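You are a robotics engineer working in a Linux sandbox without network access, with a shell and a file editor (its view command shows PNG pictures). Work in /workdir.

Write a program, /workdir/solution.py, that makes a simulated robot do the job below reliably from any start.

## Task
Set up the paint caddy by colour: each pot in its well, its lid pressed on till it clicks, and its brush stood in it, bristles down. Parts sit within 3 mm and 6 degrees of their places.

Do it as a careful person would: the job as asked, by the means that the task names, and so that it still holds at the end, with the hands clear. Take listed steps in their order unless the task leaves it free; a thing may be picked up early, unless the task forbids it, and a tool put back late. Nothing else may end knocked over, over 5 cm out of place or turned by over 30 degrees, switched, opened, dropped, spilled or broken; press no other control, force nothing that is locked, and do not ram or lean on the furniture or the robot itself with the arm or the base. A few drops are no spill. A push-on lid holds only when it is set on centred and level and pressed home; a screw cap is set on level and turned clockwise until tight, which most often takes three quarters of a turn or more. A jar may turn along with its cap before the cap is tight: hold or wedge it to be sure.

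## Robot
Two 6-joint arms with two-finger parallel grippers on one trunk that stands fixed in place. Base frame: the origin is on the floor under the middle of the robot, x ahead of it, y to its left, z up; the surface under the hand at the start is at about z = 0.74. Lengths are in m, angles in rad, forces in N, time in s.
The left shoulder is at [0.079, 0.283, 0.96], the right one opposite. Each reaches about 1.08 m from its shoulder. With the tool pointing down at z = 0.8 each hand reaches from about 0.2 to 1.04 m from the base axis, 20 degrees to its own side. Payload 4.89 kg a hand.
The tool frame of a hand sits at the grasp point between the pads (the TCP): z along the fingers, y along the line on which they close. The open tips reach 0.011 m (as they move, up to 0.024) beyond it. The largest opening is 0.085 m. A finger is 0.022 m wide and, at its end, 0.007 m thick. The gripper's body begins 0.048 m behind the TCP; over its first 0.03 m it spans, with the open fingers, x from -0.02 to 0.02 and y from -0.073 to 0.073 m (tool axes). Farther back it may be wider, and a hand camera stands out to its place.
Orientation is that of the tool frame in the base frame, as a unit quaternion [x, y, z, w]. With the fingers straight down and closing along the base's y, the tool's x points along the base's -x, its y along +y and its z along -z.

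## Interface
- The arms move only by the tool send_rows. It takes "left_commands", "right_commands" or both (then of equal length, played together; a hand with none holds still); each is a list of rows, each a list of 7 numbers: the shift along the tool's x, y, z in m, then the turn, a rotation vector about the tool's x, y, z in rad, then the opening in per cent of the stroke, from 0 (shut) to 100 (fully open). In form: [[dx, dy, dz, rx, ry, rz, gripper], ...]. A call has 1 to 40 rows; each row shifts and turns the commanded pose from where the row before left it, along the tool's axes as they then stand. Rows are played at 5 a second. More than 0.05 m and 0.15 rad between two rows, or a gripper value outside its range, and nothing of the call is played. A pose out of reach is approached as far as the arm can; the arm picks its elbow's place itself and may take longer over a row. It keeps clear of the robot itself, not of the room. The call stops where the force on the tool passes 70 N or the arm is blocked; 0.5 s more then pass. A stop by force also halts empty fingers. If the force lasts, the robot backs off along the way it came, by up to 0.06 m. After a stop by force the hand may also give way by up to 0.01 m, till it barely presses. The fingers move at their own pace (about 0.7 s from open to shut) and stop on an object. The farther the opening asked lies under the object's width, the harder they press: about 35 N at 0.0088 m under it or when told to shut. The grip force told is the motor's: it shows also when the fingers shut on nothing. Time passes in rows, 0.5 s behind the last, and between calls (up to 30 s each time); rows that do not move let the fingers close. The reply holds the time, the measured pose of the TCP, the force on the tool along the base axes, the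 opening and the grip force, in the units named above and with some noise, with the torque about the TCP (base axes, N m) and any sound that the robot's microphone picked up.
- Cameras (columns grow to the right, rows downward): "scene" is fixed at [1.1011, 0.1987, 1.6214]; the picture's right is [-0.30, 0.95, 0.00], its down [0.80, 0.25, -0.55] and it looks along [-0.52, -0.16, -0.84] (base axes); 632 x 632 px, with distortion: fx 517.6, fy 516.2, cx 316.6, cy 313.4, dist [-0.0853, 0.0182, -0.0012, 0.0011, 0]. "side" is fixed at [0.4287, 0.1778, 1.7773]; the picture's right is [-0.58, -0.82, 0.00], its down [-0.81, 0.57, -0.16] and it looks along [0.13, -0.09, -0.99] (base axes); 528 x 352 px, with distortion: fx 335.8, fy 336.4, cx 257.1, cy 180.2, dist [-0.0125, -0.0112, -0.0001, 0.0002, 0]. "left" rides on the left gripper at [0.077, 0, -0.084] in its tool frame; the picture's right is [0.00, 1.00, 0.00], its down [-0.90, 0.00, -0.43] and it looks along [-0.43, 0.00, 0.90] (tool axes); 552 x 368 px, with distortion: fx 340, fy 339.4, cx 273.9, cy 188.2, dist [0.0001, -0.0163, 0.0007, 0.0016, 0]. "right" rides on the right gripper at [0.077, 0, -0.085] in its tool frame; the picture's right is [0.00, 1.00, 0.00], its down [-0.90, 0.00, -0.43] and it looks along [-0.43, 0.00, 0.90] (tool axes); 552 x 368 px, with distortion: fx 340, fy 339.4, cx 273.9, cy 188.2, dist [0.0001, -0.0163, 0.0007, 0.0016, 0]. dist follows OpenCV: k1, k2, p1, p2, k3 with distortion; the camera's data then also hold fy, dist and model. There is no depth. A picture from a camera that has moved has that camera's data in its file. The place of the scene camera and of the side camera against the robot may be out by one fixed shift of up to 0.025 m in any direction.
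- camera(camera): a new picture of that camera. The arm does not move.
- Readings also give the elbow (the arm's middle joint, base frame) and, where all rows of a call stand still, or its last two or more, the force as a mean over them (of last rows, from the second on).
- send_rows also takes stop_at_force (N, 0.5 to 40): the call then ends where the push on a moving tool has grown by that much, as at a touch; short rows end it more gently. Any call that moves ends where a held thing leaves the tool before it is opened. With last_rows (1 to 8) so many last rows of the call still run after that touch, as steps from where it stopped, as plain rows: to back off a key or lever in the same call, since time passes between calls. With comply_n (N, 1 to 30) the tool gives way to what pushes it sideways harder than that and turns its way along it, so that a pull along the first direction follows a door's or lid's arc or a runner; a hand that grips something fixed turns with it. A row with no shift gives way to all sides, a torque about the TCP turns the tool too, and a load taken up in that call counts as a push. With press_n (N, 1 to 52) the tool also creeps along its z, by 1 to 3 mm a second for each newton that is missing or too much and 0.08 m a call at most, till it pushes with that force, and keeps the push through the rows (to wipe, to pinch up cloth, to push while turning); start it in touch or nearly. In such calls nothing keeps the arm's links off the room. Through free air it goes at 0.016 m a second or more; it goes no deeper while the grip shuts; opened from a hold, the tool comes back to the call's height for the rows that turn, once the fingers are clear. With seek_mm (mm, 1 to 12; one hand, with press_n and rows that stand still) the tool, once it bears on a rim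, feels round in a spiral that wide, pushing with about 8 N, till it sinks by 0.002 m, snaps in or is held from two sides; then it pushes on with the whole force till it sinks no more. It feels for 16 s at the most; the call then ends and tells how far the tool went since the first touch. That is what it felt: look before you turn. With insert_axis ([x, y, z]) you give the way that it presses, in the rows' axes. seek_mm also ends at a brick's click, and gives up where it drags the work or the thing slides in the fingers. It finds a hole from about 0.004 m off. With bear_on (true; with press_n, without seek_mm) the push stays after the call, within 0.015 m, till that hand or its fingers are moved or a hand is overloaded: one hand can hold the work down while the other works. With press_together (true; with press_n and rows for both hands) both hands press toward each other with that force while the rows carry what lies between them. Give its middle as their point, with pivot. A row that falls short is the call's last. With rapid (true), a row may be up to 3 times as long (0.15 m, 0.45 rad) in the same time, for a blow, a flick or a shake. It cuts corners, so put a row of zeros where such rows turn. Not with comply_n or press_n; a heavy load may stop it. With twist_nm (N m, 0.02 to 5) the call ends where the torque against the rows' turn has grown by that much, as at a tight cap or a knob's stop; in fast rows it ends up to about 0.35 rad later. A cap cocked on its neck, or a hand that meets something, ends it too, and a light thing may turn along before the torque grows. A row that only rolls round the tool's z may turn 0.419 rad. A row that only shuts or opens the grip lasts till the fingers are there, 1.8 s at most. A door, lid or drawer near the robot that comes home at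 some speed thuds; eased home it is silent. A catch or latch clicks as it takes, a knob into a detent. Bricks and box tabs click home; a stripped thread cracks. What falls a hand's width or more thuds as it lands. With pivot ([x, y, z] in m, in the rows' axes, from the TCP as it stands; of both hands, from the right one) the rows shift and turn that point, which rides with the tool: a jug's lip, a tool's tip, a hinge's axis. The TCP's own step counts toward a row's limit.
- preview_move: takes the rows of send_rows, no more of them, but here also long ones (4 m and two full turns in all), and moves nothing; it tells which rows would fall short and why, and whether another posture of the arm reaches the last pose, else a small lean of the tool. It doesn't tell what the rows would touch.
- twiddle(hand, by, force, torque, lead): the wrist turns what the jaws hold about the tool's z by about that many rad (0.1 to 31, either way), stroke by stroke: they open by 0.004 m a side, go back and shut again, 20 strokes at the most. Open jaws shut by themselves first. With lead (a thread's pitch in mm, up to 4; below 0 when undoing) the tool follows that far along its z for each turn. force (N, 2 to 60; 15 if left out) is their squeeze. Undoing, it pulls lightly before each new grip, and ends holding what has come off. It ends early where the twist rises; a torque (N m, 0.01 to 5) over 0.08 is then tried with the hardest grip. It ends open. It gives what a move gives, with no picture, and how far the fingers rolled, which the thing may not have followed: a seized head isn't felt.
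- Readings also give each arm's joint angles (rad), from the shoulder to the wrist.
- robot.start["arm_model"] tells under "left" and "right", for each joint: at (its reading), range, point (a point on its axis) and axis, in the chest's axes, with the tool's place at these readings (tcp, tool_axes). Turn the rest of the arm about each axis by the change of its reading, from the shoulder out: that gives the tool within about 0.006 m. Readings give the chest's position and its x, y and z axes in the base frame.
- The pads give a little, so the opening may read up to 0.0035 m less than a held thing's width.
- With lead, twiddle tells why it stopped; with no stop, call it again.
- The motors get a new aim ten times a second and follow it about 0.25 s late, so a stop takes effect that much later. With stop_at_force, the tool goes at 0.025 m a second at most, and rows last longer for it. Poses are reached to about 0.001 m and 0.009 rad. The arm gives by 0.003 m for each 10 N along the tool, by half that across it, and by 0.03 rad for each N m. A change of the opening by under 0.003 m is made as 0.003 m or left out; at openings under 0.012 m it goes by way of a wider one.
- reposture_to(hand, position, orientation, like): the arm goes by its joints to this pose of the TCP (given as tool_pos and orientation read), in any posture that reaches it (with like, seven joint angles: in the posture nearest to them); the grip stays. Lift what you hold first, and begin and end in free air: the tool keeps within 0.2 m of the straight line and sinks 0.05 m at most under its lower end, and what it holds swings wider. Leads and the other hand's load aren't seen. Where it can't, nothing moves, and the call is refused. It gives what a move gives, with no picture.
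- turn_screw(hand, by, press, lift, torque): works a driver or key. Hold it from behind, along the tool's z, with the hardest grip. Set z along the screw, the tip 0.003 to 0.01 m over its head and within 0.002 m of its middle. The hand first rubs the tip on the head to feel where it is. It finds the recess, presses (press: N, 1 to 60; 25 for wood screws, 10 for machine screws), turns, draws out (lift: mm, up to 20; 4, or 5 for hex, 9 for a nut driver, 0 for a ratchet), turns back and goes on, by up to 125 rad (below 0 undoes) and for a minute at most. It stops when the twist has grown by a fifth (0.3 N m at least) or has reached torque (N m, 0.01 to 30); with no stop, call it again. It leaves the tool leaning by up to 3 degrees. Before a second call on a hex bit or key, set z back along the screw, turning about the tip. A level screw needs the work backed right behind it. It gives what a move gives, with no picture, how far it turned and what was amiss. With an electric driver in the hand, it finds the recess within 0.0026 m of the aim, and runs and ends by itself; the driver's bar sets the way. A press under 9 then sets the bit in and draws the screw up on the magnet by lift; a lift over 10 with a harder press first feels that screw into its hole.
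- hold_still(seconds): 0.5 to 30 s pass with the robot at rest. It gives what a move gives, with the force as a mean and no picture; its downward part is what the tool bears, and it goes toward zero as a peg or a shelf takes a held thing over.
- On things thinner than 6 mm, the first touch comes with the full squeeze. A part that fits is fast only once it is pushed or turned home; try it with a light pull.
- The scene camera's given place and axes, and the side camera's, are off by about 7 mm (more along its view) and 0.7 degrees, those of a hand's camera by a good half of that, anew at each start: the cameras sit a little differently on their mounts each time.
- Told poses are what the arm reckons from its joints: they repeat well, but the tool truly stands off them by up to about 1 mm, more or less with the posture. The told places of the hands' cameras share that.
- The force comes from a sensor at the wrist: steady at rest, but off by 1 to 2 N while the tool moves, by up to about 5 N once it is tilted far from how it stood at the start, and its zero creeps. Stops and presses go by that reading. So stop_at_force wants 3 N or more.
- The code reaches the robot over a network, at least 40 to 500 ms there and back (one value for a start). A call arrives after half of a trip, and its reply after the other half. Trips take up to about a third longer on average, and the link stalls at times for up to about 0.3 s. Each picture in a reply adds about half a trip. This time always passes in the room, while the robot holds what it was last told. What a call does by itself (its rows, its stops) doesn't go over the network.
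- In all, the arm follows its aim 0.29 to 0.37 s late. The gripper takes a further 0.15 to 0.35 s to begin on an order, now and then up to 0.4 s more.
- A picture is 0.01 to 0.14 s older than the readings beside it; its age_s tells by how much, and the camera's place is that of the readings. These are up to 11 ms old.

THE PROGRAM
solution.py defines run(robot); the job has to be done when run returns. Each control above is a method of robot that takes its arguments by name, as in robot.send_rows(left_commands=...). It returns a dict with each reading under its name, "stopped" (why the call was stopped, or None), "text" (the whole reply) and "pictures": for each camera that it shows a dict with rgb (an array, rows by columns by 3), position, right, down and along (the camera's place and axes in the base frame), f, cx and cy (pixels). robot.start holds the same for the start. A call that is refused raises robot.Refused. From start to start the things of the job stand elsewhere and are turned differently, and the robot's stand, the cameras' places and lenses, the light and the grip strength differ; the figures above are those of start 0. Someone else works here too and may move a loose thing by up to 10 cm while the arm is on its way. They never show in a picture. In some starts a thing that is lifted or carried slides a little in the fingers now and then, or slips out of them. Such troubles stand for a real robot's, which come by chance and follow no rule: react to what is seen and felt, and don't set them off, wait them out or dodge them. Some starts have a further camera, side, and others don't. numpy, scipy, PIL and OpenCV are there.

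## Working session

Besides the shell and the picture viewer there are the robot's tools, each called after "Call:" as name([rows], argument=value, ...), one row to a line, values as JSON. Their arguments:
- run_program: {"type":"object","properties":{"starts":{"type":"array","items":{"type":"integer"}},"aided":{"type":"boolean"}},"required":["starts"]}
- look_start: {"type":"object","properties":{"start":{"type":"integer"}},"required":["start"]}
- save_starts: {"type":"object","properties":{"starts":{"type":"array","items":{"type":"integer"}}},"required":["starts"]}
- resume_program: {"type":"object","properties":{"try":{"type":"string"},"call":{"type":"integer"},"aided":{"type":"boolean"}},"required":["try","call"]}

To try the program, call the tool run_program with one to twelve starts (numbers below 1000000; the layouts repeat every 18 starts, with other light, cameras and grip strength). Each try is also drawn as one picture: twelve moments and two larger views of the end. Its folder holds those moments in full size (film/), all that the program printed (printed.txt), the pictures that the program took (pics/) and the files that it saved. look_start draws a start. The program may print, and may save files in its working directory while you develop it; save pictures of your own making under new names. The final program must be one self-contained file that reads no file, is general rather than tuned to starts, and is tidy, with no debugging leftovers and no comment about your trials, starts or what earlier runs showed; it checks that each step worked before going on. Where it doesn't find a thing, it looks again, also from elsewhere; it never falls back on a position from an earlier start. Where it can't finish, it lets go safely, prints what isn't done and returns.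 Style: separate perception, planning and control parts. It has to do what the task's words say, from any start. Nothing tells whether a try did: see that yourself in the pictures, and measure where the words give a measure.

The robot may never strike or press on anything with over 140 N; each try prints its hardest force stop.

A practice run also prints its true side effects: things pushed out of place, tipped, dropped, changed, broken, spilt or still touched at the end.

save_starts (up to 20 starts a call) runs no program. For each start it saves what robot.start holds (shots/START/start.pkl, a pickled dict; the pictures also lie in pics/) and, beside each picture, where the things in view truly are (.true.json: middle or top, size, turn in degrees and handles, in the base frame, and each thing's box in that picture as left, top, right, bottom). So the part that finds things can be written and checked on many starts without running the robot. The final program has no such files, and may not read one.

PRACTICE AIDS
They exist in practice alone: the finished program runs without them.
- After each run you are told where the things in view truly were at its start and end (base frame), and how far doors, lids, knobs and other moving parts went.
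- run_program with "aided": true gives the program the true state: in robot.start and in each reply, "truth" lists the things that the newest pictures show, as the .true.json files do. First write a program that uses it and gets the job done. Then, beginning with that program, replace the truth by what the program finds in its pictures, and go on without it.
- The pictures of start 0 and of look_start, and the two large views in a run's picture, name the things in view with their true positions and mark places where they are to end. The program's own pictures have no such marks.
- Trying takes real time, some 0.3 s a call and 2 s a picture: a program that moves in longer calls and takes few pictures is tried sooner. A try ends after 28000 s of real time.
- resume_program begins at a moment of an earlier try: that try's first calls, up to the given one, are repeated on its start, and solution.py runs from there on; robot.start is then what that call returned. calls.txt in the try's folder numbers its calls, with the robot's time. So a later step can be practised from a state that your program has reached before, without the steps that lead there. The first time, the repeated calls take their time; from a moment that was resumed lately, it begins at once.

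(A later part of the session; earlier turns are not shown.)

Call:
run_program(starts=[1,2,10,14], aided=true)

```text
start 1: the program ran to its end; ended at 624 s after 429 calls; force stops 0; side effects: none; picture: runs/015_start1/film.png
truly, at the start (base frame, m): paint caddy middle [0.651, 0.043, 0.753], turned -80.0 degrees; red paint pot middle [0.516, 0.308, 0.767], turned 176.0 degrees; red chubby brush middle [0.781, -0.319, 0.817], turned -77.0 degrees; yellow paint pot middle [0.71, 0.476, 0.767], turned 8.0 degrees; yellow chubby brush middle [0.751, -0.19, 0.817], turned -77.0 degrees; blue paint pot middle [0.504, 0.051, 0.767], turned 80.0 degrees; blue chubby brush middle [0.771, -0.276, 0.817], turned -77.0 degrees; orange paint pot middle [0.624, 0.25, 0.767], turned 6.0 degrees; orange chubby brush middle [0.791, -0.362, 0.817], turned -77.0 degrees; green paint pot middle [0.61, 0.334, 0.767], turned -88.0 degrees; green chubby brush middle [0.761, -0.233, 0.817], turned -77.0 degrees; red funnel lid middle [0.66, -0.186, 0.751], turned 38.0 degrees; yellow funnel lid middle [0.478, -0.094, 0.751], turned 166.0 degrees; blue funnel lid middle [0.758, 0.319, 0.751], turned -74.0 degrees; orange funnel lid middle [0.543, -0.215, 0.751], turned 86.0 degrees; green funnel lid middle [0.543, 0.465, 0.751], turned 118.0 degrees
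truly, at the end (base frame, m): paint caddy middle [0.651, 0.043, 0.753], turned -80.0 degrees; red paint pot middle [0.673, 0.136, 0.773], turned 161.0 degrees; red chubby brush middle [0.781, -0.319, 0.817], turned -77.0 degrees; yellow paint pot middle [0.688, 0.049, 0.773], turned -29.0 degrees; yellow chubby brush middle [0.751, -0.19, 0.817], turned -77.0 degrees; blue paint pot middle [0.704, -0.038, 0.773], turned 81.0 degrees; blue chubby brush middle [0.771, -0.276, 0.817], turned -77.0 degrees; orange paint pot middle [0.606, 0.08, 0.773], turned -10.0 degrees; orange chubby brush middle [0.791, -0.362, 0.817], turned -77.0 degrees; green paint pot middle [0.622, -0.007, 0.773], turned -57.0 degrees; green chubby brush middle [0.761, -0.233, 0.817], turned -77.0 degrees; red funnel lid middle [0.673, 0.136, 0.804], turned 61.0 degrees; yellow funnel lid middle [0.688, 0.049, 0.804], turned -179.0 degrees; blue funnel lid middle [0.704, -0.038, 0.804], turned -97.0 degrees; orange funnel lid middle [0.606, 0.08, 0.804], turned 108.0 degrees; green funnel lid middle [0.622, -0.007, 0.804], turned 74.0 degrees
Setback: the orange pot stops 16 mm short of its place.
Setback: the green lid is not where it was.
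Setback: the green lid is not where it was.
Setback: the green lid is not where it was.
Setback: the green lid is not where it was.
solution.py:1838: RuntimeWarning: invalid value encountered in arccos
  h,g=o; _say('   grip',h.side,'lean',round(float(np.degrees(np.arccos(-g.axes[2,2])))),'roll',round(float(h.arm.posture(g)[1]),2),'gap',_mm(h.arm.clearance(g,hand_spheres(h.width),j.scene.solids(key))),_err(j.scene.loose[key]))
e 1600, in take
    hand, grip = self.hover(key)
                 ~~~~~~~~~~^^^^^
  File "solution.py", line 1826, in g
    if after: after(self,out,*a)
              ~~~~~^^^^^^^^^^^^^
  File "solution.py", line 1838, in _hovered
    h,g=o; _say('   grip',h.side,'lean',round(float(np.degrees(np.arccos(-g.axes[2,2])))),'roll',round(float(h.arm.posture(g)[1]),2),'gap',_mm(h.arm.clearance(g,hand_spheres(h.width),j.scene.solids(key))),_err(j.scene.loose[key]))
                                        ~~~~~^^^^^^^^^^^^^^^^^^^^^^^^^^^^^^^^^^^^^^^^^^^^
ValueError: cannot convert float NaN to integer

calls 429 robot time 623.6 cpu 23

start 2: the program ran to its end; ended at 1030 s after 576 calls; force stops 0; side effects: none; picture: runs/015_start2/film.png
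truly, at the start (base frame, m): paint caddy middle [0.761, 0.019, 0.753], turned -6.0 degrees; red paint pot middle [0.619, 0.188, 0.767], turned -62.0 degrees; red chubby brush middle [0.942, -0.352, 0.817], turned -87.0 degrees; yellow paint pot middle [0.86, 0.357, 0.767], turned -11.0 degrees; yellow chubby brush middle [0.935, -0.22, 0.817], turned -87.0 degrees; blue paint pot middle [0.679, -0.246, 0.767], turned 171.0 degrees; blue chubby brush middle [0.94, -0.308, 0.817], turned -87.0 degrees; orange paint pot middle [0.831, 0.238, 0.767], turned -86.0 degrees; orange chubby brush middle [0.944, -0.396, 0.817], turned -87.0 degrees; green paint pot middle [0.761, 0.277, 0.767], turned 97.0 degrees; green chubby brush middle [0.937, -0.264, 0.817], turned -87.0 degrees; red funnel lid middle [0.777, -0.261, 0.751], turned 86.0 degrees; yellow funnel lid middle [0.837, -0.183, 0.751], turned 177.0 degrees; blue funnel lid middle [0.92, 0.26, 0.751], turned 94.0 degrees; orange funnel lid middle [0.65, -0.38, 0.751], turned 132.0 degrees; green funnel lid middle [0.62, 0.288, 0.751], turned -22.0 degrees
truly, at the end (base frame, m): paint caddy middle [0.761, 0.019, 0.753], turned -6.0 degrees; red paint pot middle [0.678, 0.066, 0.773], turned -78.0 degrees; red chubby brush middle [0.677, 0.066, 0.821], turned -57.0 degrees; yellow paint pot middle [0.765, 0.056, 0.773], turned -34.0 degrees; yellow chubby brush middle [0.764, 0.057, 0.821], turned -72.0 degrees; blue paint pot middle [0.853, 0.046, 0.773], turned -168.0 degrees; blue chubby brush middle [0.852, 0.046, 0.821], turned -132.0 degrees; orange paint pot middle [0.713, -0.013, 0.773], turned -108.0 degrees; orange chubby brush middle [0.712, -0.012, 0.821], turned -124.0 degrees; green paint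 pot middle [0.801, -0.024, 0.773], turned 80.0 degrees; green chubby brush middle [0.8, -0.025, 0.821], turned -124.0 degrees; red funnel lid middle [0.678, 0.066, 0.804], turned 137.0 degrees; yellow funnel lid middle [0.765, 0.056, 0.804], turned 168.0 degrees; blue funnel lid middle [0.853, 0.046, 0.804], turned 79.0 degrees; orange funnel lid middle [0.713, -0.013, 0.804], turned 165.0 degrees; green funnel lid middle [0.801, -0.024, 0.804], turned -30.0 degrees
Setback: the orange lid is no longer between the fingers.
The caddy is set up.
calls 576 robot time 1030.3 cpu 26

start 10: the program ran to its end; ended at 5879 s after 3498 calls; force stops 0; side effects: none; picture: runs/015_start10/film.png
truly, at the start (base frame, m): paint caddy middle [0.767, 0.034, 0.753], turned -92.0 degrees; red paint pot middle [0.64, 0.115, 0.767], turned 95.0 degrees; red chubby brush middle [0.957, -0.309, 0.817], turned -81.0 degrees; yellow paint pot middle [0.926, 0.334, 0.767], turned 124.0 degrees; yellow chubby brush middle [0.937, -0.179, 0.817], turned -81.0 degrees; blue paint pot middle [0.646, -0.166, 0.767], turned 176.0 degrees; blue chubby brush middle [0.951, -0.266, 0.817], turned -81.0 degrees; orange paint pot middle [0.787, 0.242, 0.767], turned -18.0 degrees; orange chubby brush middle [0.964, -0.353, 0.817], turned -81.0 degrees; green paint pot middle [0.73, 0.367, 0.767], turned -124.0 degrees; green chubby brush middle [0.944, -0.222, 0.817], turned -81.0 degrees; red funnel lid middle [0.825, -0.288, 0.751], turned 109.0 degrees; yellow funnel lid middle [0.728, -0.222, 0.751], turned -83.0 degrees; blue funnel lid middle [0.927, 0.178, 0.751], turned 130.0 degrees; orange funnel lid middle [0.66, -0.381, 0.751], turned 23.0 degrees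; green funnel lid middle [0.637, 0.356, 0.751], turned -27.0 degrees
truly, at the end (base frame, m): paint caddy middle [0.767, 0.035, 0.753], turned -92.0 degrees; red paint pot middle [0.807, 0.12, 0.773], turned -107.0 degrees; red chubby brush middle [0.957, -0.309, 0.817], turned -81.0 degrees; yellow paint pot middle [0.804, 0.033, 0.773], turned 109.0 degrees; yellow chubby brush middle [0.804, 0.033, 0.821], turned -36.0 degrees; blue paint pot middle [0.8, -0.054, 0.773], turned 144.0 degrees; blue chubby brush middle [0.951, -0.266, 0.817], turned -81.0 degrees; orange paint pot middle [0.731, 0.081, 0.773], turned -32.0 degrees; orange chubby brush middle [0.73, 0.08, 0.821], turned -111.0 degrees; green paint pot middle [0.728, -0.008, 0.773], turned -154.0 degrees; green chubby brush middle [0.981, -0.623, 0.747], turned -6.0 degrees; red funnel lid middle [0.807, 0.12, 0.804], turned -63.0 degrees; yellow funnel lid middle [0.804, 0.033, 0.804], turned -68.0 degrees; blue funnel lid middle [0.8, -0.054, 0.804], turned 68.0 degrees; orange funnel lid middle [0.731, 0.081, 0.804], turned 60.0 degrees; green funnel lid middle [0.728, -0.008, 0.804], turned -65.0 degrees
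de out.
Setback: the green brush can't be gripped where it was seen.
Setback: the green brush can't be gripped where it was seen.
Setback: the green brush can't be gripped where it was seen.
Setback: the green brush can't be gripped where it was seen.
Setback: the green brush can't be gripped where it was seen.
Setback: the green brush can't be gripped where it was seen.
Setback: the green brush can't be gripped where it was seen.
Setback: the green brush can't be gripped where it was seen.
Setback: the green brush can't be gripped where it was seen.
Setback: the green brush can't be gripped where it was seen.
Setback: the blue pot is no longer in its place.
Setback: the red pot is not in the closed fingers.
Setback: the red pot is no longer between the fingers.
Setback: the red pot is no longer between the fingers.
Setback: the red pot is no longer between the fingers.
Setback: the red pot is not in the closed fingers.
Setback: the red pot is not in the closed fingers.
Setback: the red pot is no longer between the fingers.
Setback: the red pot is no longer between the fingers.
Setback: the red pot is no longer between the fingers.
Setback: the red pot is no longer between the fingers.
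Setback: the blue pot is no longer between the fingers.
Setback: the blue pot is no longer between the fingers.
Setback: the blue pot is not in the closed fingers.
Setback: the blue pot is no longer between the fingers.
Setback: the blue pot can't be gripped where it was seen.
Setback: the blue pot can't be gripped where it was seen.
Setback: the blue pot is no longer between the fingers.
Setback: the blue pot can't be gripped where it was seen.
Setback: the blue pot is no longer between the fingers.
Setback: the blue pot can't be gripped where it was seen.
Setback: the green brush can't be gripped where it was seen.
Setback: the green brush can't be gripped where it was seen.
Setback: the green brush can't be gripped where it was seen.
Setback: the green brush can't be gripped where it was seen.
Setback: the green brush can't be gripped where it was seen.
Setback: the green brush can't be gripped where it was seen.
Setback: the green brush can't be gripped where it was seen.
Setback: the green brush can't be gripped where it was seen.
Setback: the green brush can't be gripped where it was seen.
Setback: the green brush can't be gripped where it was seen.
Not done: red pot, blue pot, red lid, blue lid, red brush, blue brush, green brush.
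calls 3498 robot time 5879.2 cpu 250

start 14: the program ran to its end; ended at 8967 s after 5948 calls; force stops 0; side effects: none; picture: runs/015_start14/film.png
truly, at the start (base frame, m): paint caddy middle [0.846, 0.099, 0.753], turned -18.0 degrees; red paint pot middle [0.672, 0.284, 0.767], turned -177.0 degrees; red chubby brush middle [0.95, -0.278, 0.817], turned -76.0 degrees; yellow paint pot middle [0.901, 0.474, 0.767], turned -171.0 degrees; yellow chubby brush middle [0.919, -0.15, 0.817], turned -76.0 degrees; blue paint pot middle [0.704, -0.141, 0.767], turned -84.0 degrees; blue chubby brush middle [0.94, -0.235, 0.817], turned -76.0 degrees; orange paint pot middle [0.853, 0.268, 0.767], turned -93.0 degrees; orange chubby brush middle [0.96, -0.321, 0.817], turned -76.0 degrees; green paint pot middle [0.753, 0.361, 0.767], turned 173.0 degrees; green chubby brush middle [0.929, -0.193, 0.817], turned -76.0 degrees; red funnel lid middle [0.804, -0.244, 0.751], turned -122.0 degrees; yellow funnel lid middle [0.787, -0.097, 0.751], turned -97.0 degrees; blue funnel lid middle [0.988, 0.286, 0.751], turned -68.0 degrees; orange funnel lid middle [0.667, -0.24, 0.751], turned 101.0 degrees; green funnel lid middle [0.672, 0.444, 0.751], turned 48.0 degrees
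truly, at the end (base frame, m): paint caddy middle [0.846, 0.096, 0.753], turned -17.0 degrees; red paint pot middle [0.773, 0.156, 0.773], turned 104.0 degrees; red chubby brush middle [0.95, -0.278, 0.817], turned -76.0 degrees; yellow paint pot middle [0.856, 0.131, 0.773], turned 170.0 degrees; yellow chubby brush middle [0.857, 0.131, 0.821], turned -49.0 degrees; blue paint pot middle [0.94, 0.105, 0.773], turned -126.0 degrees; blue chubby brush middle [0.94, -0.235, 0.817], turned -76.0 degrees; orange paint pot middle [0.792, 0.073, 0.773], turned -174.0 degrees; orange chubby brush middle [0.96, -0.321, 0.817], turned -76.0 degrees; green paint pot middle [0.876, 0.047, 0.773], turned 152.0 degrees; green chubby brush middle [0.877, 0.047, 0.821], turned 1.0 degrees; red funnel lid middle [0.773, 0.156, 0.804], turned -164.0 degrees; yellow funnel lid middle [0.856, 0.131, 0.804], turned -79.0 degrees; blue funnel lid middle [0.94, 0.105, 0.805], turned -141.0 degrees; orange funnel lid middle [0.792, 0.073, 0.804], turned 68.0 degrees; green funnel lid middle [0.876, 0.047, 0.804], turned 20.0 degrees
 is no free way for the arm.
Setback: there is no free way for the arm.
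Setback: there is no free way for the arm.
Setback: there is no free way for the arm.
Setback: there is no free way for the arm.
Setback: there is no free way for the arm.
Setback: the place of the orange lid can't be made out.
Setback: the place of the orange lid can't be made out.
Setback: the place of the orange lid can't be made out.
Setback: the place of the orange lid can't be made out.
Setback: the place of the orange lid can't be made out.
Setback: the place of the orange lid can't be made out.
Setback: the place of the orange lid can't be made out.
Setback: the place of the orange lid can't be made out.
Setback: the place of the orange lid can't be made out.
Setback: the place of the orange lid can't be made out.
Setback: the yellow brush is no longer in its place.
Setback: the red pot was not found.
Setback: the red pot was not found.
Setback: the red pot was not found.
Setback: the red pot was not found.
Setback: the red pot was not found.
Setback: the red pot was not found.
Setback: the red pot was not found.
Setback: the red pot was not found.
Setback: the red pot was not found.
Setback: the red pot was not found.
Setback: the place of the blue lid can't be made out.
Setback: the place of the blue lid can't be made out.
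Setback: the place of the blue lid can't be made out.
Setback: the place of the blue lid can't be made out.
Setback: the place of the blue lid can't be made out.
Setback: the place of the blue lid can't be made out.
Setback: the place of the blue lid can't be made out.
Setback: the place of the blue lid can't be made out.
Setback: the place of the blue lid can't be made out.
Setback: the place of the blue lid can't be made out.
Setback: the place of the orange lid can't be made out.
Setback: the place of the orange lid can't be made out.
Setback: the place of the orange lid can't be made out.
Setback: the place of the orange lid can't be made out.
Setback: the place of the orange lid can't be made out.
Setback: the place of the orange lid can't be made out.
Setback: the place of the orange lid can't be made out.
Setback: the place of the orange lid can't be made out.
Setback: the place of the orange lid can't be made out.
Setback: the place of the orange lid can't be made out.
Setback: the blue pot is no longer in its place.
Not done: red pot, blue pot, red lid, blue lid, orange lid, red brush, blue brush, orange brush.
calls 5948 robot time 8966.7 cpu 467
```

```bash
cd /workdir; for s in 1 2 10 14; do echo == $s; grep -n PRINT runs/015_start$s/trace.txt | uniq -f1 -c | head -14 | cut -c1-110; done
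```

```text
== 1
      1 241:PRINT Setback: the orange pot stops 16 mm short of its place.
      4 398:PRINT Setback: the green lid is not where it was.
== 2
      1 409:PRINT Setback: the orange lid is no longer between the fingers.
      1 778:PRINT The caddy is set up.
== 10
      1 305:PRINT Setback: the right hand has met something on its way.
      9 410:PRINT Setback: the place of the red lid can't be made out.
      1 994:PRINT Setback: the left hand has met something on its way.
      9 1100:PRINT Setback: the place of the blue lid can't be made out.
      1 1840:PRINT Setback: the green brush has slipped out of the fingers.
      1 1909:PRINT Setback: the green brush can't be gripped where it was seen.
      1 1913:PRINT Setback: there is no free way for the arm.
      1 1965:PRINT Setback: the green brush can't be gripped where it was seen.
      1 1969:PRINT Setback: there is no free way for the arm.
      1 2020:PRINT Setback: the green brush can't be gripped where it was seen.
      1 2024:PRINT Setback: there is no free way for the arm.
      1 2073:PRINT Setback: the green brush can't be gripped where it was seen.
      1 2077:PRINT Setback: there is no free way for the arm.
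      1 2126:PRINT Setback: the green brush can't be gripped where it was seen.
== 14
      1 291:PRINT Setback: the left hand has met something on its way.
      9 408:PRINT Setback: the place of the blue lid can't be made out.
      1 1109:PRINT Setback: the orange lid has slipped out of the fingers.
      1 1166:PRINT Setback: the right hand has met something on its way.
      8 1282:PRINT Setback: the place of the orange lid can't be made out.
      1 1860:PRINT Setback: the right hand has met something on its way.
      9 1988:PRINT Setback: the place of the red lid can't be made out.
      1 2709:PRINT Setback: the green brush stops 53 mm short of its place.
      1 2798:PRINT Setback: the red pot is no longer in its place.
      1 2827:PRINT Setback: the red pot is not in the closed fingers.
      1 2900:PRINT Setback: the red pot is no longer between the fingers.
      5 2929:PRINT Setback: the red pot is not in the closed fingers.
      1 3225:PRINT Setback: the red pot is no longer between the fingers.
      1 3299:PRINT Setback: the red pot is not in the closed fingers.
```

```bash
cd /workdir; f(){ sed -n "$2" runs/015_start$1/trace.txt | sed -e "s/stopped in row \([0-9]*\) ([a-z]* hand):/STOP r\1/" -e "s/{'stop_at_force': \([0-9]*\)}/sf\1/" | cut -c1-150; echo; }; f 1 222,252p; f 1 392,422p; f 10 280,330p;  f 14 278,296p; f 14 1155,1170p; f 14 1850,1864p
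```

```text
  #167 t235 l n1 d0.0 g0  pos [0.6261, 0.2505, 0.7941] F [-0.1, -0.2, 0.5] w 0.0493 27.4 
  #168 t236 l n2 d30.0 g0  pos [0.6258, 0.2505, 0.8238] F [0.6, -0.1, -0.4] w 0.0493 28.1 
   grasped o0.99 m0.94 x0.06 tilt 0.5 slant 0
aim left
  #169 t237 l n3 d86.1 g0  pos [0.6264, 0.2503, 0.9097] F [-0.2, 0.5, -0.6] w 0.0493 27.6 
  #170 t240 l n7 d190.0 g0  pos [0.648, 0.0603, 0.9098] F [-0.4, 0.3, 0.0] w 0.0493 27.7 
  #171 cam left
   held in tool [-0.1, 0.5, 10.8] tilt 0.1 err [2.2, -0.3, 0.5] true_tilt 0
   goal [0.6075, 0.0793, 0.746] 
insert left orange pot
  #172 t241 l n2 d44.7 g0  pos [0.6072, 0.0799, 0.9103] F [-0.1, 0.1, -0.3] w 0.0493 27.3 
  #173 t242 l n3 d60.6 g0  pos [0.6072, 0.0783, 0.85] F [0.1, -0.3, 0.1] w 0.0493 27.4 
  #174 t244 l n1 d16.3 g0 sf5 pos [0.607, 0.0798, 0.8332] F [-0.2, 0.1, -0.1] w 0.0493 27.6 
  #175 t245 l n1 d4.5 g0 sf5 pos [0.608, 0.079, 0.8293] F [0.0, 0.0, -0.5] w 0.0493 27.7 
  #176 t246 l n1 d5.6 g0 sf5 pos [0.6077, 0.0784, 0.8234] F [-0.1, -0.3, -0.2] w 0.0493 27.7 
  #177 t247 l n1 d5.4 g0 sf5 pos [0.6065, 0.0792, 0.8283] F [-0.1, -0.1, -0.3] w 0.0493 28.0 
  #178 t248 l n1 d4.6 g0 sf5 pos [0.6074, 0.0786, 0.8244] F [0.0, 0.2, -0.3] w 0.0493 27.8 
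   lined up: foot-goal [-0.1, -0.2, 24.6] tilt 0.1
  #179 t250 l n23 d27.1 g0 sf6 pos [0.6076, 0.0787, 0.8158] F [0.3, 0.1, -0.5] w 0.0493 27.8 STOP r11 FORCE
PRINT Setback: the orange pot stops 16 mm short of its place.
  #180 t252 l n3 d70.0 g0  pos [0.6076, 0.0787, 0.8854] F [0.0, 0.1, -0.3] w 0.0493 27.6 
aim left
  #181 t253 l n1 d24.4 g0  pos [0.6075, 0.0788, 0.9094] F [0.1, 0.1, -0.7] w 0.0493 27.6 
  #182 t254 l n2 d39.6 g0  pos [0.6258, 0.0436, 0.9104] F [-0.1, 0.2, -0.3] w 0.0493 27.8 
  #183 cam left
   held in tool [-0.1, 0.2, 11.1] tilt 0.1 err [1.8, -0.2, -0.2] true_tilt 1
   goal [0.6075, 0.079, 0.746] 
insert left orange pot
  #184 t255 l n2 d39.7 g0  pos [0.6074, 0.079, 0.9102] F [0.2, 0.1, -0.5] w 0.0493 27.4 
  #185 t256 l n3 d60.1 g0  pos [0.6078, 0.0787, 0.8503] F [-0.1, 0.2, 0.0] w 0.0493 27.7 
  #186 t258 l n1 d16.2 g0 sf5 pos [0.6079, 0.0786, 0.8338] F [-0.4, -0.1, 0.1] w 0.0493 27.5 

install green lid
hover green lid
  #287 t403 l n9 d358.8 g42  pos [0.5436, 0.467, 0.907] F [-0.4, 0.1, -0.2] w 0.0355 0.0 
  #288 t404 l n2 d52.5 g42  pos [0.5444, 0.4672, 0.8543] F [-0.1, 0.0, -0.1] w 0.0355 0.0 
  #289 t406 l n1 d0.0 g87  pos [0.5443, 0.4673, 0.8543] F [0.0, -0.3, 0.1] w 0.0749 0.0 
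  #290 cam left
PRINT Setback: the green lid is not where it was.
  #291 t407 l n2 d70.0 g87  pos [0.5443, 0.4671, 0.9249] F [-0.5, 0.2, -0.4] w 0.0749 0.1 
search green lid
look_round 
  #292 t411 l n16 d29.1 g87  pos [0.5156, 0.4843, 0.9243] F [-1.2, 0.1, -1.4] w 0.0749 0.1 
  #293 t412 l n2 d68.3 g87  pos [0.5146, 0.484, 0.8563] F [-1.3, -0.2, -0.6] w 0.0744 0.0 
  #294 t413 l n1 d0.0 g100  pos [0.5145, 0.4841, 0.8563] F [-1.0, 0.0, -0.9] w 0.0851 0.1 
  #295 cam left
  #296 t415 l n4 d157.9 g100  pos [0.5147, 0.4841, 1.014] F [-1.4, 0.1, -1.3] w 0.0851 0.0 
  #297 t419 l n16 d111.5 g100  pos [0.6396, 0.4753, 1.0144] F [-0.3, -0.3, 1.1] w 0.0851 0.0 
  #298 cam left
  #299 t424 l n20 d191.3 g100  pos [0.4449, 0.3527, 1.0151] F [3.0, 0.5, -0.2] w 0.0851 0.1 
  #300 t424 l n1 d28.2 g100  pos [0.4439, 0.3534, 0.9865] F [2.9, 0.5, 0.2] w 0.0851 0.0 
  #301 cam left
  #302 t426 l n6 d145.4 g100  pos [0.56, 0.4444, 0.9857] F [1.0, 0.2, 0.6] w 0.0851 0.0 
  #303 t428 l n3 d127.9 g100  pos [0.5601, 0.4445, 0.8582] F [1.2, 0.1, 0.8] w 0.0851 0.0 
  #304 cam left
   exactly green lid o0.92 m0.00 x0.00 tilt 178.7 err [1.5, 0.1, -1.8] true_tilt 0 o0.92 m0.77 x0.23 tilt 1.1 err [1.6, -0.0, 0.6] true_tilt 0
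   noted green lid [0.545 0.465 0.752] [0.02 0.01 1.  ] loose err [1.6, -0.0, 0.6] true_tilt 0
hover green lid
  #305 t433 l n15 d22.4 g100  pos [0.5441, 0.4651, 0.8583] F [0.3, 0.0, -0.7] w 0.0851 0.1 
  #306 t434 l n1 d4.0 g100  pos [0.5451, 0.4659, 0.8541] F [0.0, 0.2, -0.1] w 0.0851 0.1 
  #307 t435 l n1 d0.0 g87  pos [0.5459, 0.4652, 0.854] F [-0.2, 0.0, -0.7] w 0.0744 0.0 
  #308 cam left
PRINT Setback: the green lid is not where it was.

  #212 t342 r n5 d122.0 g0  pos [0.8228, -0.2865, 0.9161] F [-0.3, -0.2, 0.7] w 0.0568 32.6 
  #213 t345 r n14 d401.3 g0  pos [0.8018, 0.1194, 0.9161] F [-0.3, -0.7, 0.4] w 0.0568 32.7 
  #214 cam right
   held in tool [-1.7, 1.4, 11.0] tilt 0.1 err [0.8, 1.7, -0.7] true_tilt 0
   goal [0.8073, 0.123, 0.793] err [0.3, 2.0, 0.5] true_tilt 0
click_on right red lid
  #215 t347 r n1 d2.6 g0  pos [0.8045, 0.1193, 0.916] F [-1.2, 0.0, 1.0] w 0.0568 32.5 
  #216 t348 r n3 d60.2 g0  pos [0.8043, 0.1192, 0.8563] F [-0.6, 0.5, 0.6] w 0.0568 32.7 
  #217 t350 r n1 d16.5 g0 sf5 pos [0.8043, 0.1193, 0.8395] F [-0.8, 0.4, 1.0] w 0.0568 32.9 
  #218 t351 r n1 d4.7 g0 sf5 pos [0.8039, 0.1205, 0.8349] F [-1.3, -0.5, 1.4] w 0.0568 33.5 
  #219 t352 r n1 d5.2 g0 sf5 pos [0.8049, 0.1194, 0.8302] F [-0.9, 0.3, 0.7] w 0.0568 32.1 
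  #220 t353 r n1 d4.7 g0 sf5 pos [0.804, 0.12, 0.8345] F [-0.9, 0.2, 0.1] w 0.0568 32.6 
  #221 t354 r n1 d4.7 g0 sf5 pos [0.8041, 0.1199, 0.8303] F [-0.3, -0.2, 1.0] w 0.0568 33.2 
   lined up: foot-goal [-0.2, 0.2, 12.5] tilt 0.2
  #222 t359 r n18 d17.5 g0 sf10 pos [0.8046, 0.1204, 0.8186] F [-1.6, -0.4, 8.7] w 0.0568 32.4 
  #223 cam right
   held in tool [-1.6, 1.4, 11.2] tilt 0.1 err [0.5, 1.8, -0.4] true_tilt 0
  #224 t361 r n1 d0.0 g87  pos [0.8046, 0.1202, 0.8188] F [-0.9, 0.0, 0.7] w 0.0744 0.0 
  #225 t362 r n1 d36.5 g87  pos [0.8044, 0.1199, 0.8495] F [-0.8, 0.3, -0.2] w 0.0744 0.2 
  #226 t363 r n1 d5.8 g87  pos [0.8045, 0.12, 0.8561] F [-0.7, 0.6, 0.9] w 0.0744 0.1 
  #227 t365 r n1 d0.0 g42  pos [0.8045, 0.12, 0.8562] F [-1.0, 0.9, 0.4] w 0.0364 0.1 
  #228 t366 r n1 d12.1 g42 sf5 pos [0.8118, 0.1251, 0.8482] F [-1.3, 0.1, 1.4] w 0.0364 0.0 
  #229 t373 r n30 d29.9 g42 sf36 pos [0.8138, 0.1266, 0.8395] F [-7.1, -3.9, 34.9] w 0.0336 4.5 heard: snap 
confirm right red lid
  #230 t374 r n1 d40.0 g42  pos [0.8136, 0.1264, 0.8566] F [-0.9, 0.0, 0.2] w 0.032 0.1 STOP r1 the held thing left the tool
PRINT Setback: the right hand has met something on its way.
  #231 t376 r n2 d70.0 g42  pos [0.8137, 0.1265, 0.9265] F [-1.2, -0.1, 0.7] w 0.036 0.0 
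search red lid
survey
  #232 t377 r n2 d76.4 g42  pos [0.8133, 0.1262, 1.0036] F [-1.1, 0.4, 0.6] w 0.036 0.1 
  #233 t380 r n11 d458.6 g42  pos [0.6055, -0.2915, 1.0028] F [0.5, -0.3, -0.1] w 0.036 0.1 
  #234 t382 r n4 d160.1 g42  pos [0.6063, -0.2908, 1.1629] F [-0.3, 0.2, 0.0] w 0.036 0.0 
  #235 t384 r n1 d0.0 g100  pos [0.6063, -0.2908, 1.1628] F [-0.2, 0.0, -0.5] w 0.0848 0.0 
  #236 cam right
  #237 t385 r n3 d99.3 g100  pos [0.7063, -0.2916, 1.1629] F [-1.1, 0.2, 0.2] w 0.0848 0.1 
  #238 cam right
  #239 t387 r n3 d56.3 g100  pos [0.745, -0.2513, 1.1635] F [-1.5, 0.3, 1.8] w 0.0848 0.1 
  #240 cam right
  #241 t389 r n4 d169.8 g100  pos [0.7455, -0.0812, 1.1629] F [-1.1, -0.3, 1.4] w 0.0848 0.0 
  #242 cam right
  #243 t391 r n4 d78.9 g100  pos [0.6661, -0.0813, 1.1627] F [0.0, 0.5, -0.9] w 0.0848 0.0 
  #244 cam right
  #245 t395 r n10 d443.3 g100  pos [0.3786, -0.419, 1.1655] F [-0.7, 0.3, 0.6] w 0.0848 0.0 
  #246 t396 r n2 d45.5 g100  pos [0.3802, -0.4198, 1.1201] F [-0.7, -0.3, 1.0] w 0.0848 0.1 
  #247 t397 l n1 d42.7 g80  pos [0.38, 0.4203, 1.1629] F [0.8, -0.1, -0.6] w 0.0688 0.0 
  #248 t399 l n6 d231.0 g80  pos [0.6059, 0.368, 1.1631] F [0.1, 0.8, -0.6] w 0.0688 0.1 
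  #249 t401 l n1 d0.0 g100  pos [0.606, 0.368, 1.1629] F [0.3, 0.7, -0.6] w 0.0852 0.1 
  #250 cam left
  #251 t403 l n3 d99.6 g100  pos [0.706, 0.3683, 1.1631] F [-0.4, 0.5, -0.1] w 0.0852 0.0 
  #252 cam left
  #253 t404 l n3 d56.2 g100  pos [0.7454, 0.3286, 1.1631] F [0.3, 0.5, 0.1] w 0.0852 0.0 

  #207 t294 l n1 d4.4 g0 sf5 pos [0.9383, 0.1104, 0.8446] F [0.3, -0.4, -0.5] w 0.0561 37.3 
  #208 t295 l n1 d4.5 g0 sf5 pos [0.938, 0.1103, 0.8409] F [0.7, -0.6, -0.1] w 0.0561 37.1 
   lined up: foot-goal [0.3, -0.2, 12.8] tilt 0.4
  #209 t299 l n18 d17.8 g0 sf10 pos [0.9371, 0.1105, 0.8301] F [0.4, -0.6, 1.6] w 0.0561 37.5 STOP r18 FORCE
  #210 cam left
   held in tool [3.2, -0.9, 20.7] tilt 0.1 err [0.9, -0.5, 1.1] true_tilt 0
  #211 t301 l n1 d0.0 g87  pos [0.937, 0.1106, 0.8296] F [0.7, -0.6, -0.1] w 0.0739 0.1 heard: snap 
  #212 t302 l n1 d26.1 g87  pos [0.937, 0.1107, 0.8553] F [0.3, -0.4, -0.2] w 0.0739 0.1 
  #213 t304 l n1 d0.0 g42  pos [0.937, 0.1106, 0.8555] F [0.8, -0.4, -0.3] w 0.036 0.1 
  #214 t305 l n1 d10.2 g42 sf5 pos [0.9438, 0.1071, 0.8483] F [0.1, -0.3, 0.2] w 0.036 0.0 
  #215 t312 l n30 d29.6 g42 sf36 pos [0.9452, 0.1072, 0.8413] F [-1.1, 0.2, 32.0] w 0.0373 5.1 
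confirm left blue lid
  #216 t313 l n1 d40.0 g42  pos [0.9448, 0.1067, 0.8601] F [0.5, -0.4, 0.0] w 0.036 0.0 STOP r1 the held thing left the tool
PRINT Setback: the left hand has met something on its way.
  #217 t314 l n2 d70.0 g42  pos [0.9451, 0.1069, 0.9305] F [0.2, -0.8, 0.4] w 0.036 0.0 
search blue lid
survey
  #218 t315 l n3 d132.4 g42  pos [0.9447, 0.1068, 1.0628] F [0.5, -0.3, -0.3] w 0.036 0.1 
  #219 t318 l n10 d421.3 g42  pos [0.6059, 0.3681, 1.0629] F [-0.4, 0.8, 0.1] w 0.036 0.1 

   lined up: foot-goal [-0.5, -0.2, 11.4] tilt 0.2
  #838 t1255 r n17 d16.5 g0 sf10 pos [0.7906, 0.0759, 0.8177] F [-1.6, -0.1, 9.0] w 0.0561 39.5 
  #839 cam right
   held in tool [0.1, 1.3, 9.6] tilt 0.5 err [-1.1, 0.7, -0.4] true_tilt 1
  #840 t1257 r n1 d0.0 g87  pos [0.7908, 0.076, 0.817] F [-0.3, 0.7, 0.5] w 0.0739 0.0 
  #841 t1258 r n1 d37.5 g87  pos [0.7903, 0.0755, 0.8506] F [-0.3, 0.7, 0.4] w 0.0739 0.0 
  #842 t1260 r n1 d0.0 g42  pos [0.7906, 0.0759, 0.8503] F [-0.5, 0.8, -0.2] w 0.036 0.1 
  #843 t1261 r n1 d9.6 g42 sf5 pos [0.7979, 0.0813, 0.8472] F [-0.7, 0.1, 0.8] w 0.036 0.1 
  #844 t1268 r n30 d29.7 g42 sf36 pos [0.7993, 0.0817, 0.838] F [-4.8, -2.6, 35.8] w 0.0389 6.5 heard: snap 
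confirm right orange lid
  #845 t1270 r n1 d40.0 g42  pos [0.799, 0.0815, 0.8564] F [-0.3, 0.6, 0.0] w 0.0363 0.0 STOP r1 the held thing left the tool
PRINT Setback: the right hand has met something on its way.
  #846 t1271 r n2 d70.0 g42  pos [0.799, 0.0816, 0.9265] F [0.1, 0.4, -0.1] w 0.0363 0.0 
search orange lid
survey
  #847 t1272 r n3 d103.2 g42  pos [0.7994, 0.0818, 1.0294] F [-0.6, 0.5, 0.1] w 0.0363 0.1 

  #1337 cam right
   held in tool [-0.6, 1.3, 12.0] tilt 0.2 err [-0.7, 1.4, -0.9] true_tilt 0
  #1338 t1985 r n1 d0.0 g87  pos [0.77, 0.1606, 0.8193] F [-0.8, 0.4, 0.7] w 0.0742 0.2 
  #1339 t1986 r n1 d36.0 g87  pos [0.7696, 0.1605, 0.8497] F [-0.8, 0.7, 0.0] w 0.0742 0.0 
  #1340 t1987 r n1 d5.6 g87  pos [0.77, 0.1596, 0.856] F [-1.0, 0.8, 0.1] w 0.0742 0.0 
  #1341 t1988 r n1 d0.0 g42  pos [0.77, 0.1597, 0.856] F [-1.3, 0.7, 0.1] w 0.0363 0.1 
  #1342 t1990 r n1 d11.5 g42 sf5 pos [0.7763, 0.1657, 0.8483] F [-0.9, 0.5, 0.6] w 0.0363 0.0 
  #1343 t1996 r n31 d30.0 g42 sf36 pos [0.7765, 0.1668, 0.8397] F [-3.9, -1.5, 32.6] w 0.034 6.9 heard: snap 
confirm right red lid
  #1344 t1998 r n1 d40.0 g42  pos [0.7775, 0.1664, 0.8591] F [-0.4, 0.5, -0.1] w 0.0333 0.0 STOP r1 the held thing left the tool
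PRINT Setback: the right hand has met something on its way.
  #1345 t1999 r n2 d70.0 g42  pos [0.7771, 0.1665, 0.9295] F [-1.0, 0.9, 0.1] w 0.036 0.1 
search red lid
survey
  #1346 t2000 r n2 d77.8 g42  pos [0.7775, 0.1665, 1.0067] F [-1.3, 0.7, 0.1] w 0.036 0.0 
```

```bash
cd /workdir; ls; ls dev runs 2>/dev/null; wc -l src/*.py dev/hooks.py; cat build.sh; cat src/a_model.py
```

```text
build.sh
dev
out
pics
runs
shots
solution.py
src
src_v1
start0
dev:
ba.py
col.py
draw.py
ed.py
geo.py
grip.py
hooks.py
kin.py
load.py
mont.py
prof.py
res.py
summ.py
summ2.py
t1.py
t10.py
t11.py
t12.py
t13.py
t14.py
t15.py
t16.py
t2.py
t3.py
t4.py
t5.py
t6.py
t7.py
t8.py
t9.py
tr.sh
x1.py
x2.py
x3.py
x4.py
x5.py
x6.py
x7.py
x8.py
xlib.py

runs:
002_start0
003_start0
004_start0
005_start0
006_start0
007_start0
009_start0
009_start10
009_start12
009_start14
009_start15
009_start2
009_start3
009_start8
010_start0
011_start0
012_start0
013_start0
014_start0
015_start1
015_start10
015_start14
015_start2
  221 src/a_model.py
  778 src/b_see.py
  337 src/c_plan.py
  459 src/d_control.py
   69 dev/hooks.py
 1864 total
#!/bin/bash
cd /workdir
cat src/a_model.py src/b_see.py src/c_plan.py src/d_control.py > solution.py
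if [ "$1" = dev ]; then cat dev/hooks.py >> solution.py; fi
python -c "import ast;ast.parse(open('solution.py').read())" && wc -l solution.py
"""Set up the paint caddy by colour: pots into their wells, lids clicked on, brushes stood in.

The file has four parts: the model of the things, perception, planning and control.
Lengths are in metres, angles in radians, forces in newtons; all places are in the base frame.
"""

from copy import copy
from dataclasses import dataclass, field, replace
from itertools import product

import cv2
import numpy as np
from scipy.spatial.transform import Rotation

# =============================================================================================
# Model
# =============================================================================================

UP = np.array([0.0, 0.0, 1.0])
TABLE_Z = 0.74
COLOURS = ("red", "yellow", "blue", "orange", "green")

CADDY_HALF_SIZE = (0.135, 0.080)
CADDY_HEIGHT = 0.026
RING_RADIUS = 0.034
RACK_HALF_SIZE = (0.112, 0.021)
RACK_HEIGHT = 0.046
RACK_FLOOR = 0.006


class Trouble(Exception):
    """A step did not go as planned."""


@dataclass(frozen=True, eq=False)
class Shape:
    """A round part. Heights count from its foot along its axis."""

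    name: str
    height: float
    radius: float
    profile: tuple      # (radius, height) corners of its coloured outside, from the foot up
    mouth: tuple        # (radius, height, normal of the face round it) of its dark opening
    grip_height: float  # where the pads take it
    seat: float         # height of its foot over the table once it is in place


POT = Shape("pot", 0.055, 0.025, ((0.0235, 0.0), (0.025, 0.0015), (0.025, 0.055)),
            (0.023, 0.055, (0.0, 1.0)), 0.043, 0.006)
LID = Shape("lid", 0.022, 0.0285, ((0.0285, 0.0), (0.0284, 0.0198), (0.0262, 0.022)),
            (0.007, 0.013, (-0.64, 0.77)), 0.0145, 0.053)
BRUSH = Shape("brush", 0.142, 0.0085,
              ((0.0058, 0.047), (0.0058, 0.078), (0.0083, 0.100), (0.0083, 0.136), (0.0058, 0.142)),
              (), 0.121, 0.009)
STACK = (POT, LID, BRUSH)
ALL_KEYS = [(shape, colour) for shape in STACK for colour in COLOURS]
RING = Shape("ring", 0.0, RING_RADIUS, (), (), 0.0, CADDY_HEIGHT)


@dataclass(frozen=True, eq=False)
class Pose:
    """Place and axes (as columns) of a tool, or arrays of them."""

    position: np.ndarray
    axes: np.ndarray

    def __getitem__(self, index):
        return Pose(self.position[index], self.axes[index])

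    def shifted(self, by):
        position = self.position + by
        return Pose(position, np.broadcast_to(self.axes, position.shape + (3,)))

    def turned(self, turn, about):
        return Pose(about + turn @ (self.position - about), turn @ self.axes)

    def to_base(self, points):
        return self.position[..., None, :] + points @ np.swapaxes(self.axes, -1, -2)

    def to_tool(self, points):
        return (points - self.position[..., None, :]) @ self.axes


@dataclass(frozen=True, eq=False)
class Solid:
    """A box, or a cylinder along its third axis."""

    centre: np.ndarray
    axes: np.ndarray
    half_size: tuple
    cylinder: bool = False

    def distance(self, points):
        local = np.abs((points - self.centre) @ self.axes)
        if self.cylinder:
            local = np.stack([norm(local[..., :2]), local[..., 2]], axis=-1)
        beyond = local - self.half_size
        return norm(np.maximum(beyond, 0)) + np.minimum(beyond.max(axis=-1), 0)


@dataclass(frozen=True, eq=False)
class Part:
    """A pot, lid or brush somewhere."""

    shape: Shape
    colour: str
    foot: np.ndarray
    axis: np.ndarray = field(default_factory=UP.copy)

    def __str__(self):
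        return f"{self.colour} {self.shape.name}"

    @property
    def key(self):
        return self.shape, self.colour

    @property
    def middle(self):
        return self.at(self.shape.height / 2)

    @property
    def tilt(self):
        return angle_between(self.axis, UP)

    @property
    def lowest(self):
        ends = min(self.foot[2], self.at(self.shape.height)[2])
        return max(ends - self.shape.radius * np.sin(self.tilt), TABLE_Z)

    @property
    def solid(self):
        return Solid(self.middle, turn_onto(UP, self.axis),
                     (self.shape.radius, self.shape.height / 2), cylinder=True)

    def at(self, height):
        return self.foot + height * self.axis

    def matches(self, other, shift, turn):
        return norm(self.middle - other.middle) < shift and angle_between(self.axis, other.axis) < turn

    def carried(self, start, end):
        """Where the part gets to when a tool that holds it goes from start to end."""
        turn = end.axes @ start.axes.T
        return replace(self, foot=end.position + turn @ (self.foot - start.position),
                       axis=turn @ self.axis)


def centred(part, tool):
    """A part as it sits once the pads have closed on it."""
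    closing = tool.axes[:, 1]
    axis = unit(part.axis - dot(part.axis, closing) * closing)
    middle = part.middle - dot(part.middle - tool.position, closing) * closing
    return replace(part, foot=middle - part.shape.height / 2 * axis, axis=axis)


def dot(a, b):
    return np.sum(a * b, axis=-1)


def norm(v):
    return np.linalg.norm(v, axis=-1)


def unit(v):
    return v / (norm(v)[..., None] + 1e-12)


def level(v):
    return v * [1.0, 1.0, 0.0]


def angle_between(a, b):
    return np.arccos(np.clip(dot(a, b), -1.0, 1.0))


def wrapped(angle):
    return (angle + np.pi) % (2 * np.pi) - np.pi


def turn_by(vector):
    return Rotation.from_rotvec(vector).as_matrix()


def vector_of(turn):
    return Rotation.from_matrix(turn).as_rotvec()


def turn_onto(a, b):
    """The least turn that takes direction a to direction b."""
    about = np.cross(a, b)
    if norm(about) < 1e-9:
        about = np.cross(a, [1.0, 0.0, 0.0])
    return turn_by(unit(about) * angle_between(a, b))


def circle(count):
    """Unit vectors evenly round the vertical."""
    angles = np.arange(count) * 2 * np.pi / count
    return np.stack([np.cos(angles), np.sin(angles), np.zeros(count)], axis=-1)


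def grid(*ranges):
    return np.stack(np.meshgrid(*ranges, indexing="ij"), axis=-1).reshape(-1, len(ranges))


def block_round(points, half_size, height):
    """A box on the table, centred on some points and lying along them."""
    spread = level(points - points.mean(axis=0))
    along = np.linalg.svd(spread)[2][0]
    axes = np.column_stack([along, np.cross(UP, along), UP])
    local = points @ axes
    centre = level(axes @ (local.min(axis=0) + local.max(axis=0)) / 2)
    return Solid(centre + (TABLE_Z + height / 2) * UP, axes, (*half_size, height / 2))


def tip_depth(width):
    """How far the finger tips reach beyond the TCP at an opening."""
    link = 0.057
    sine = 0.652 - (0.085 - width) / (2 * link)
    return 0.011 + link * (np.sqrt(1 - sine ** 2) - np.sqrt(1 - 0.652 ** 2))
```

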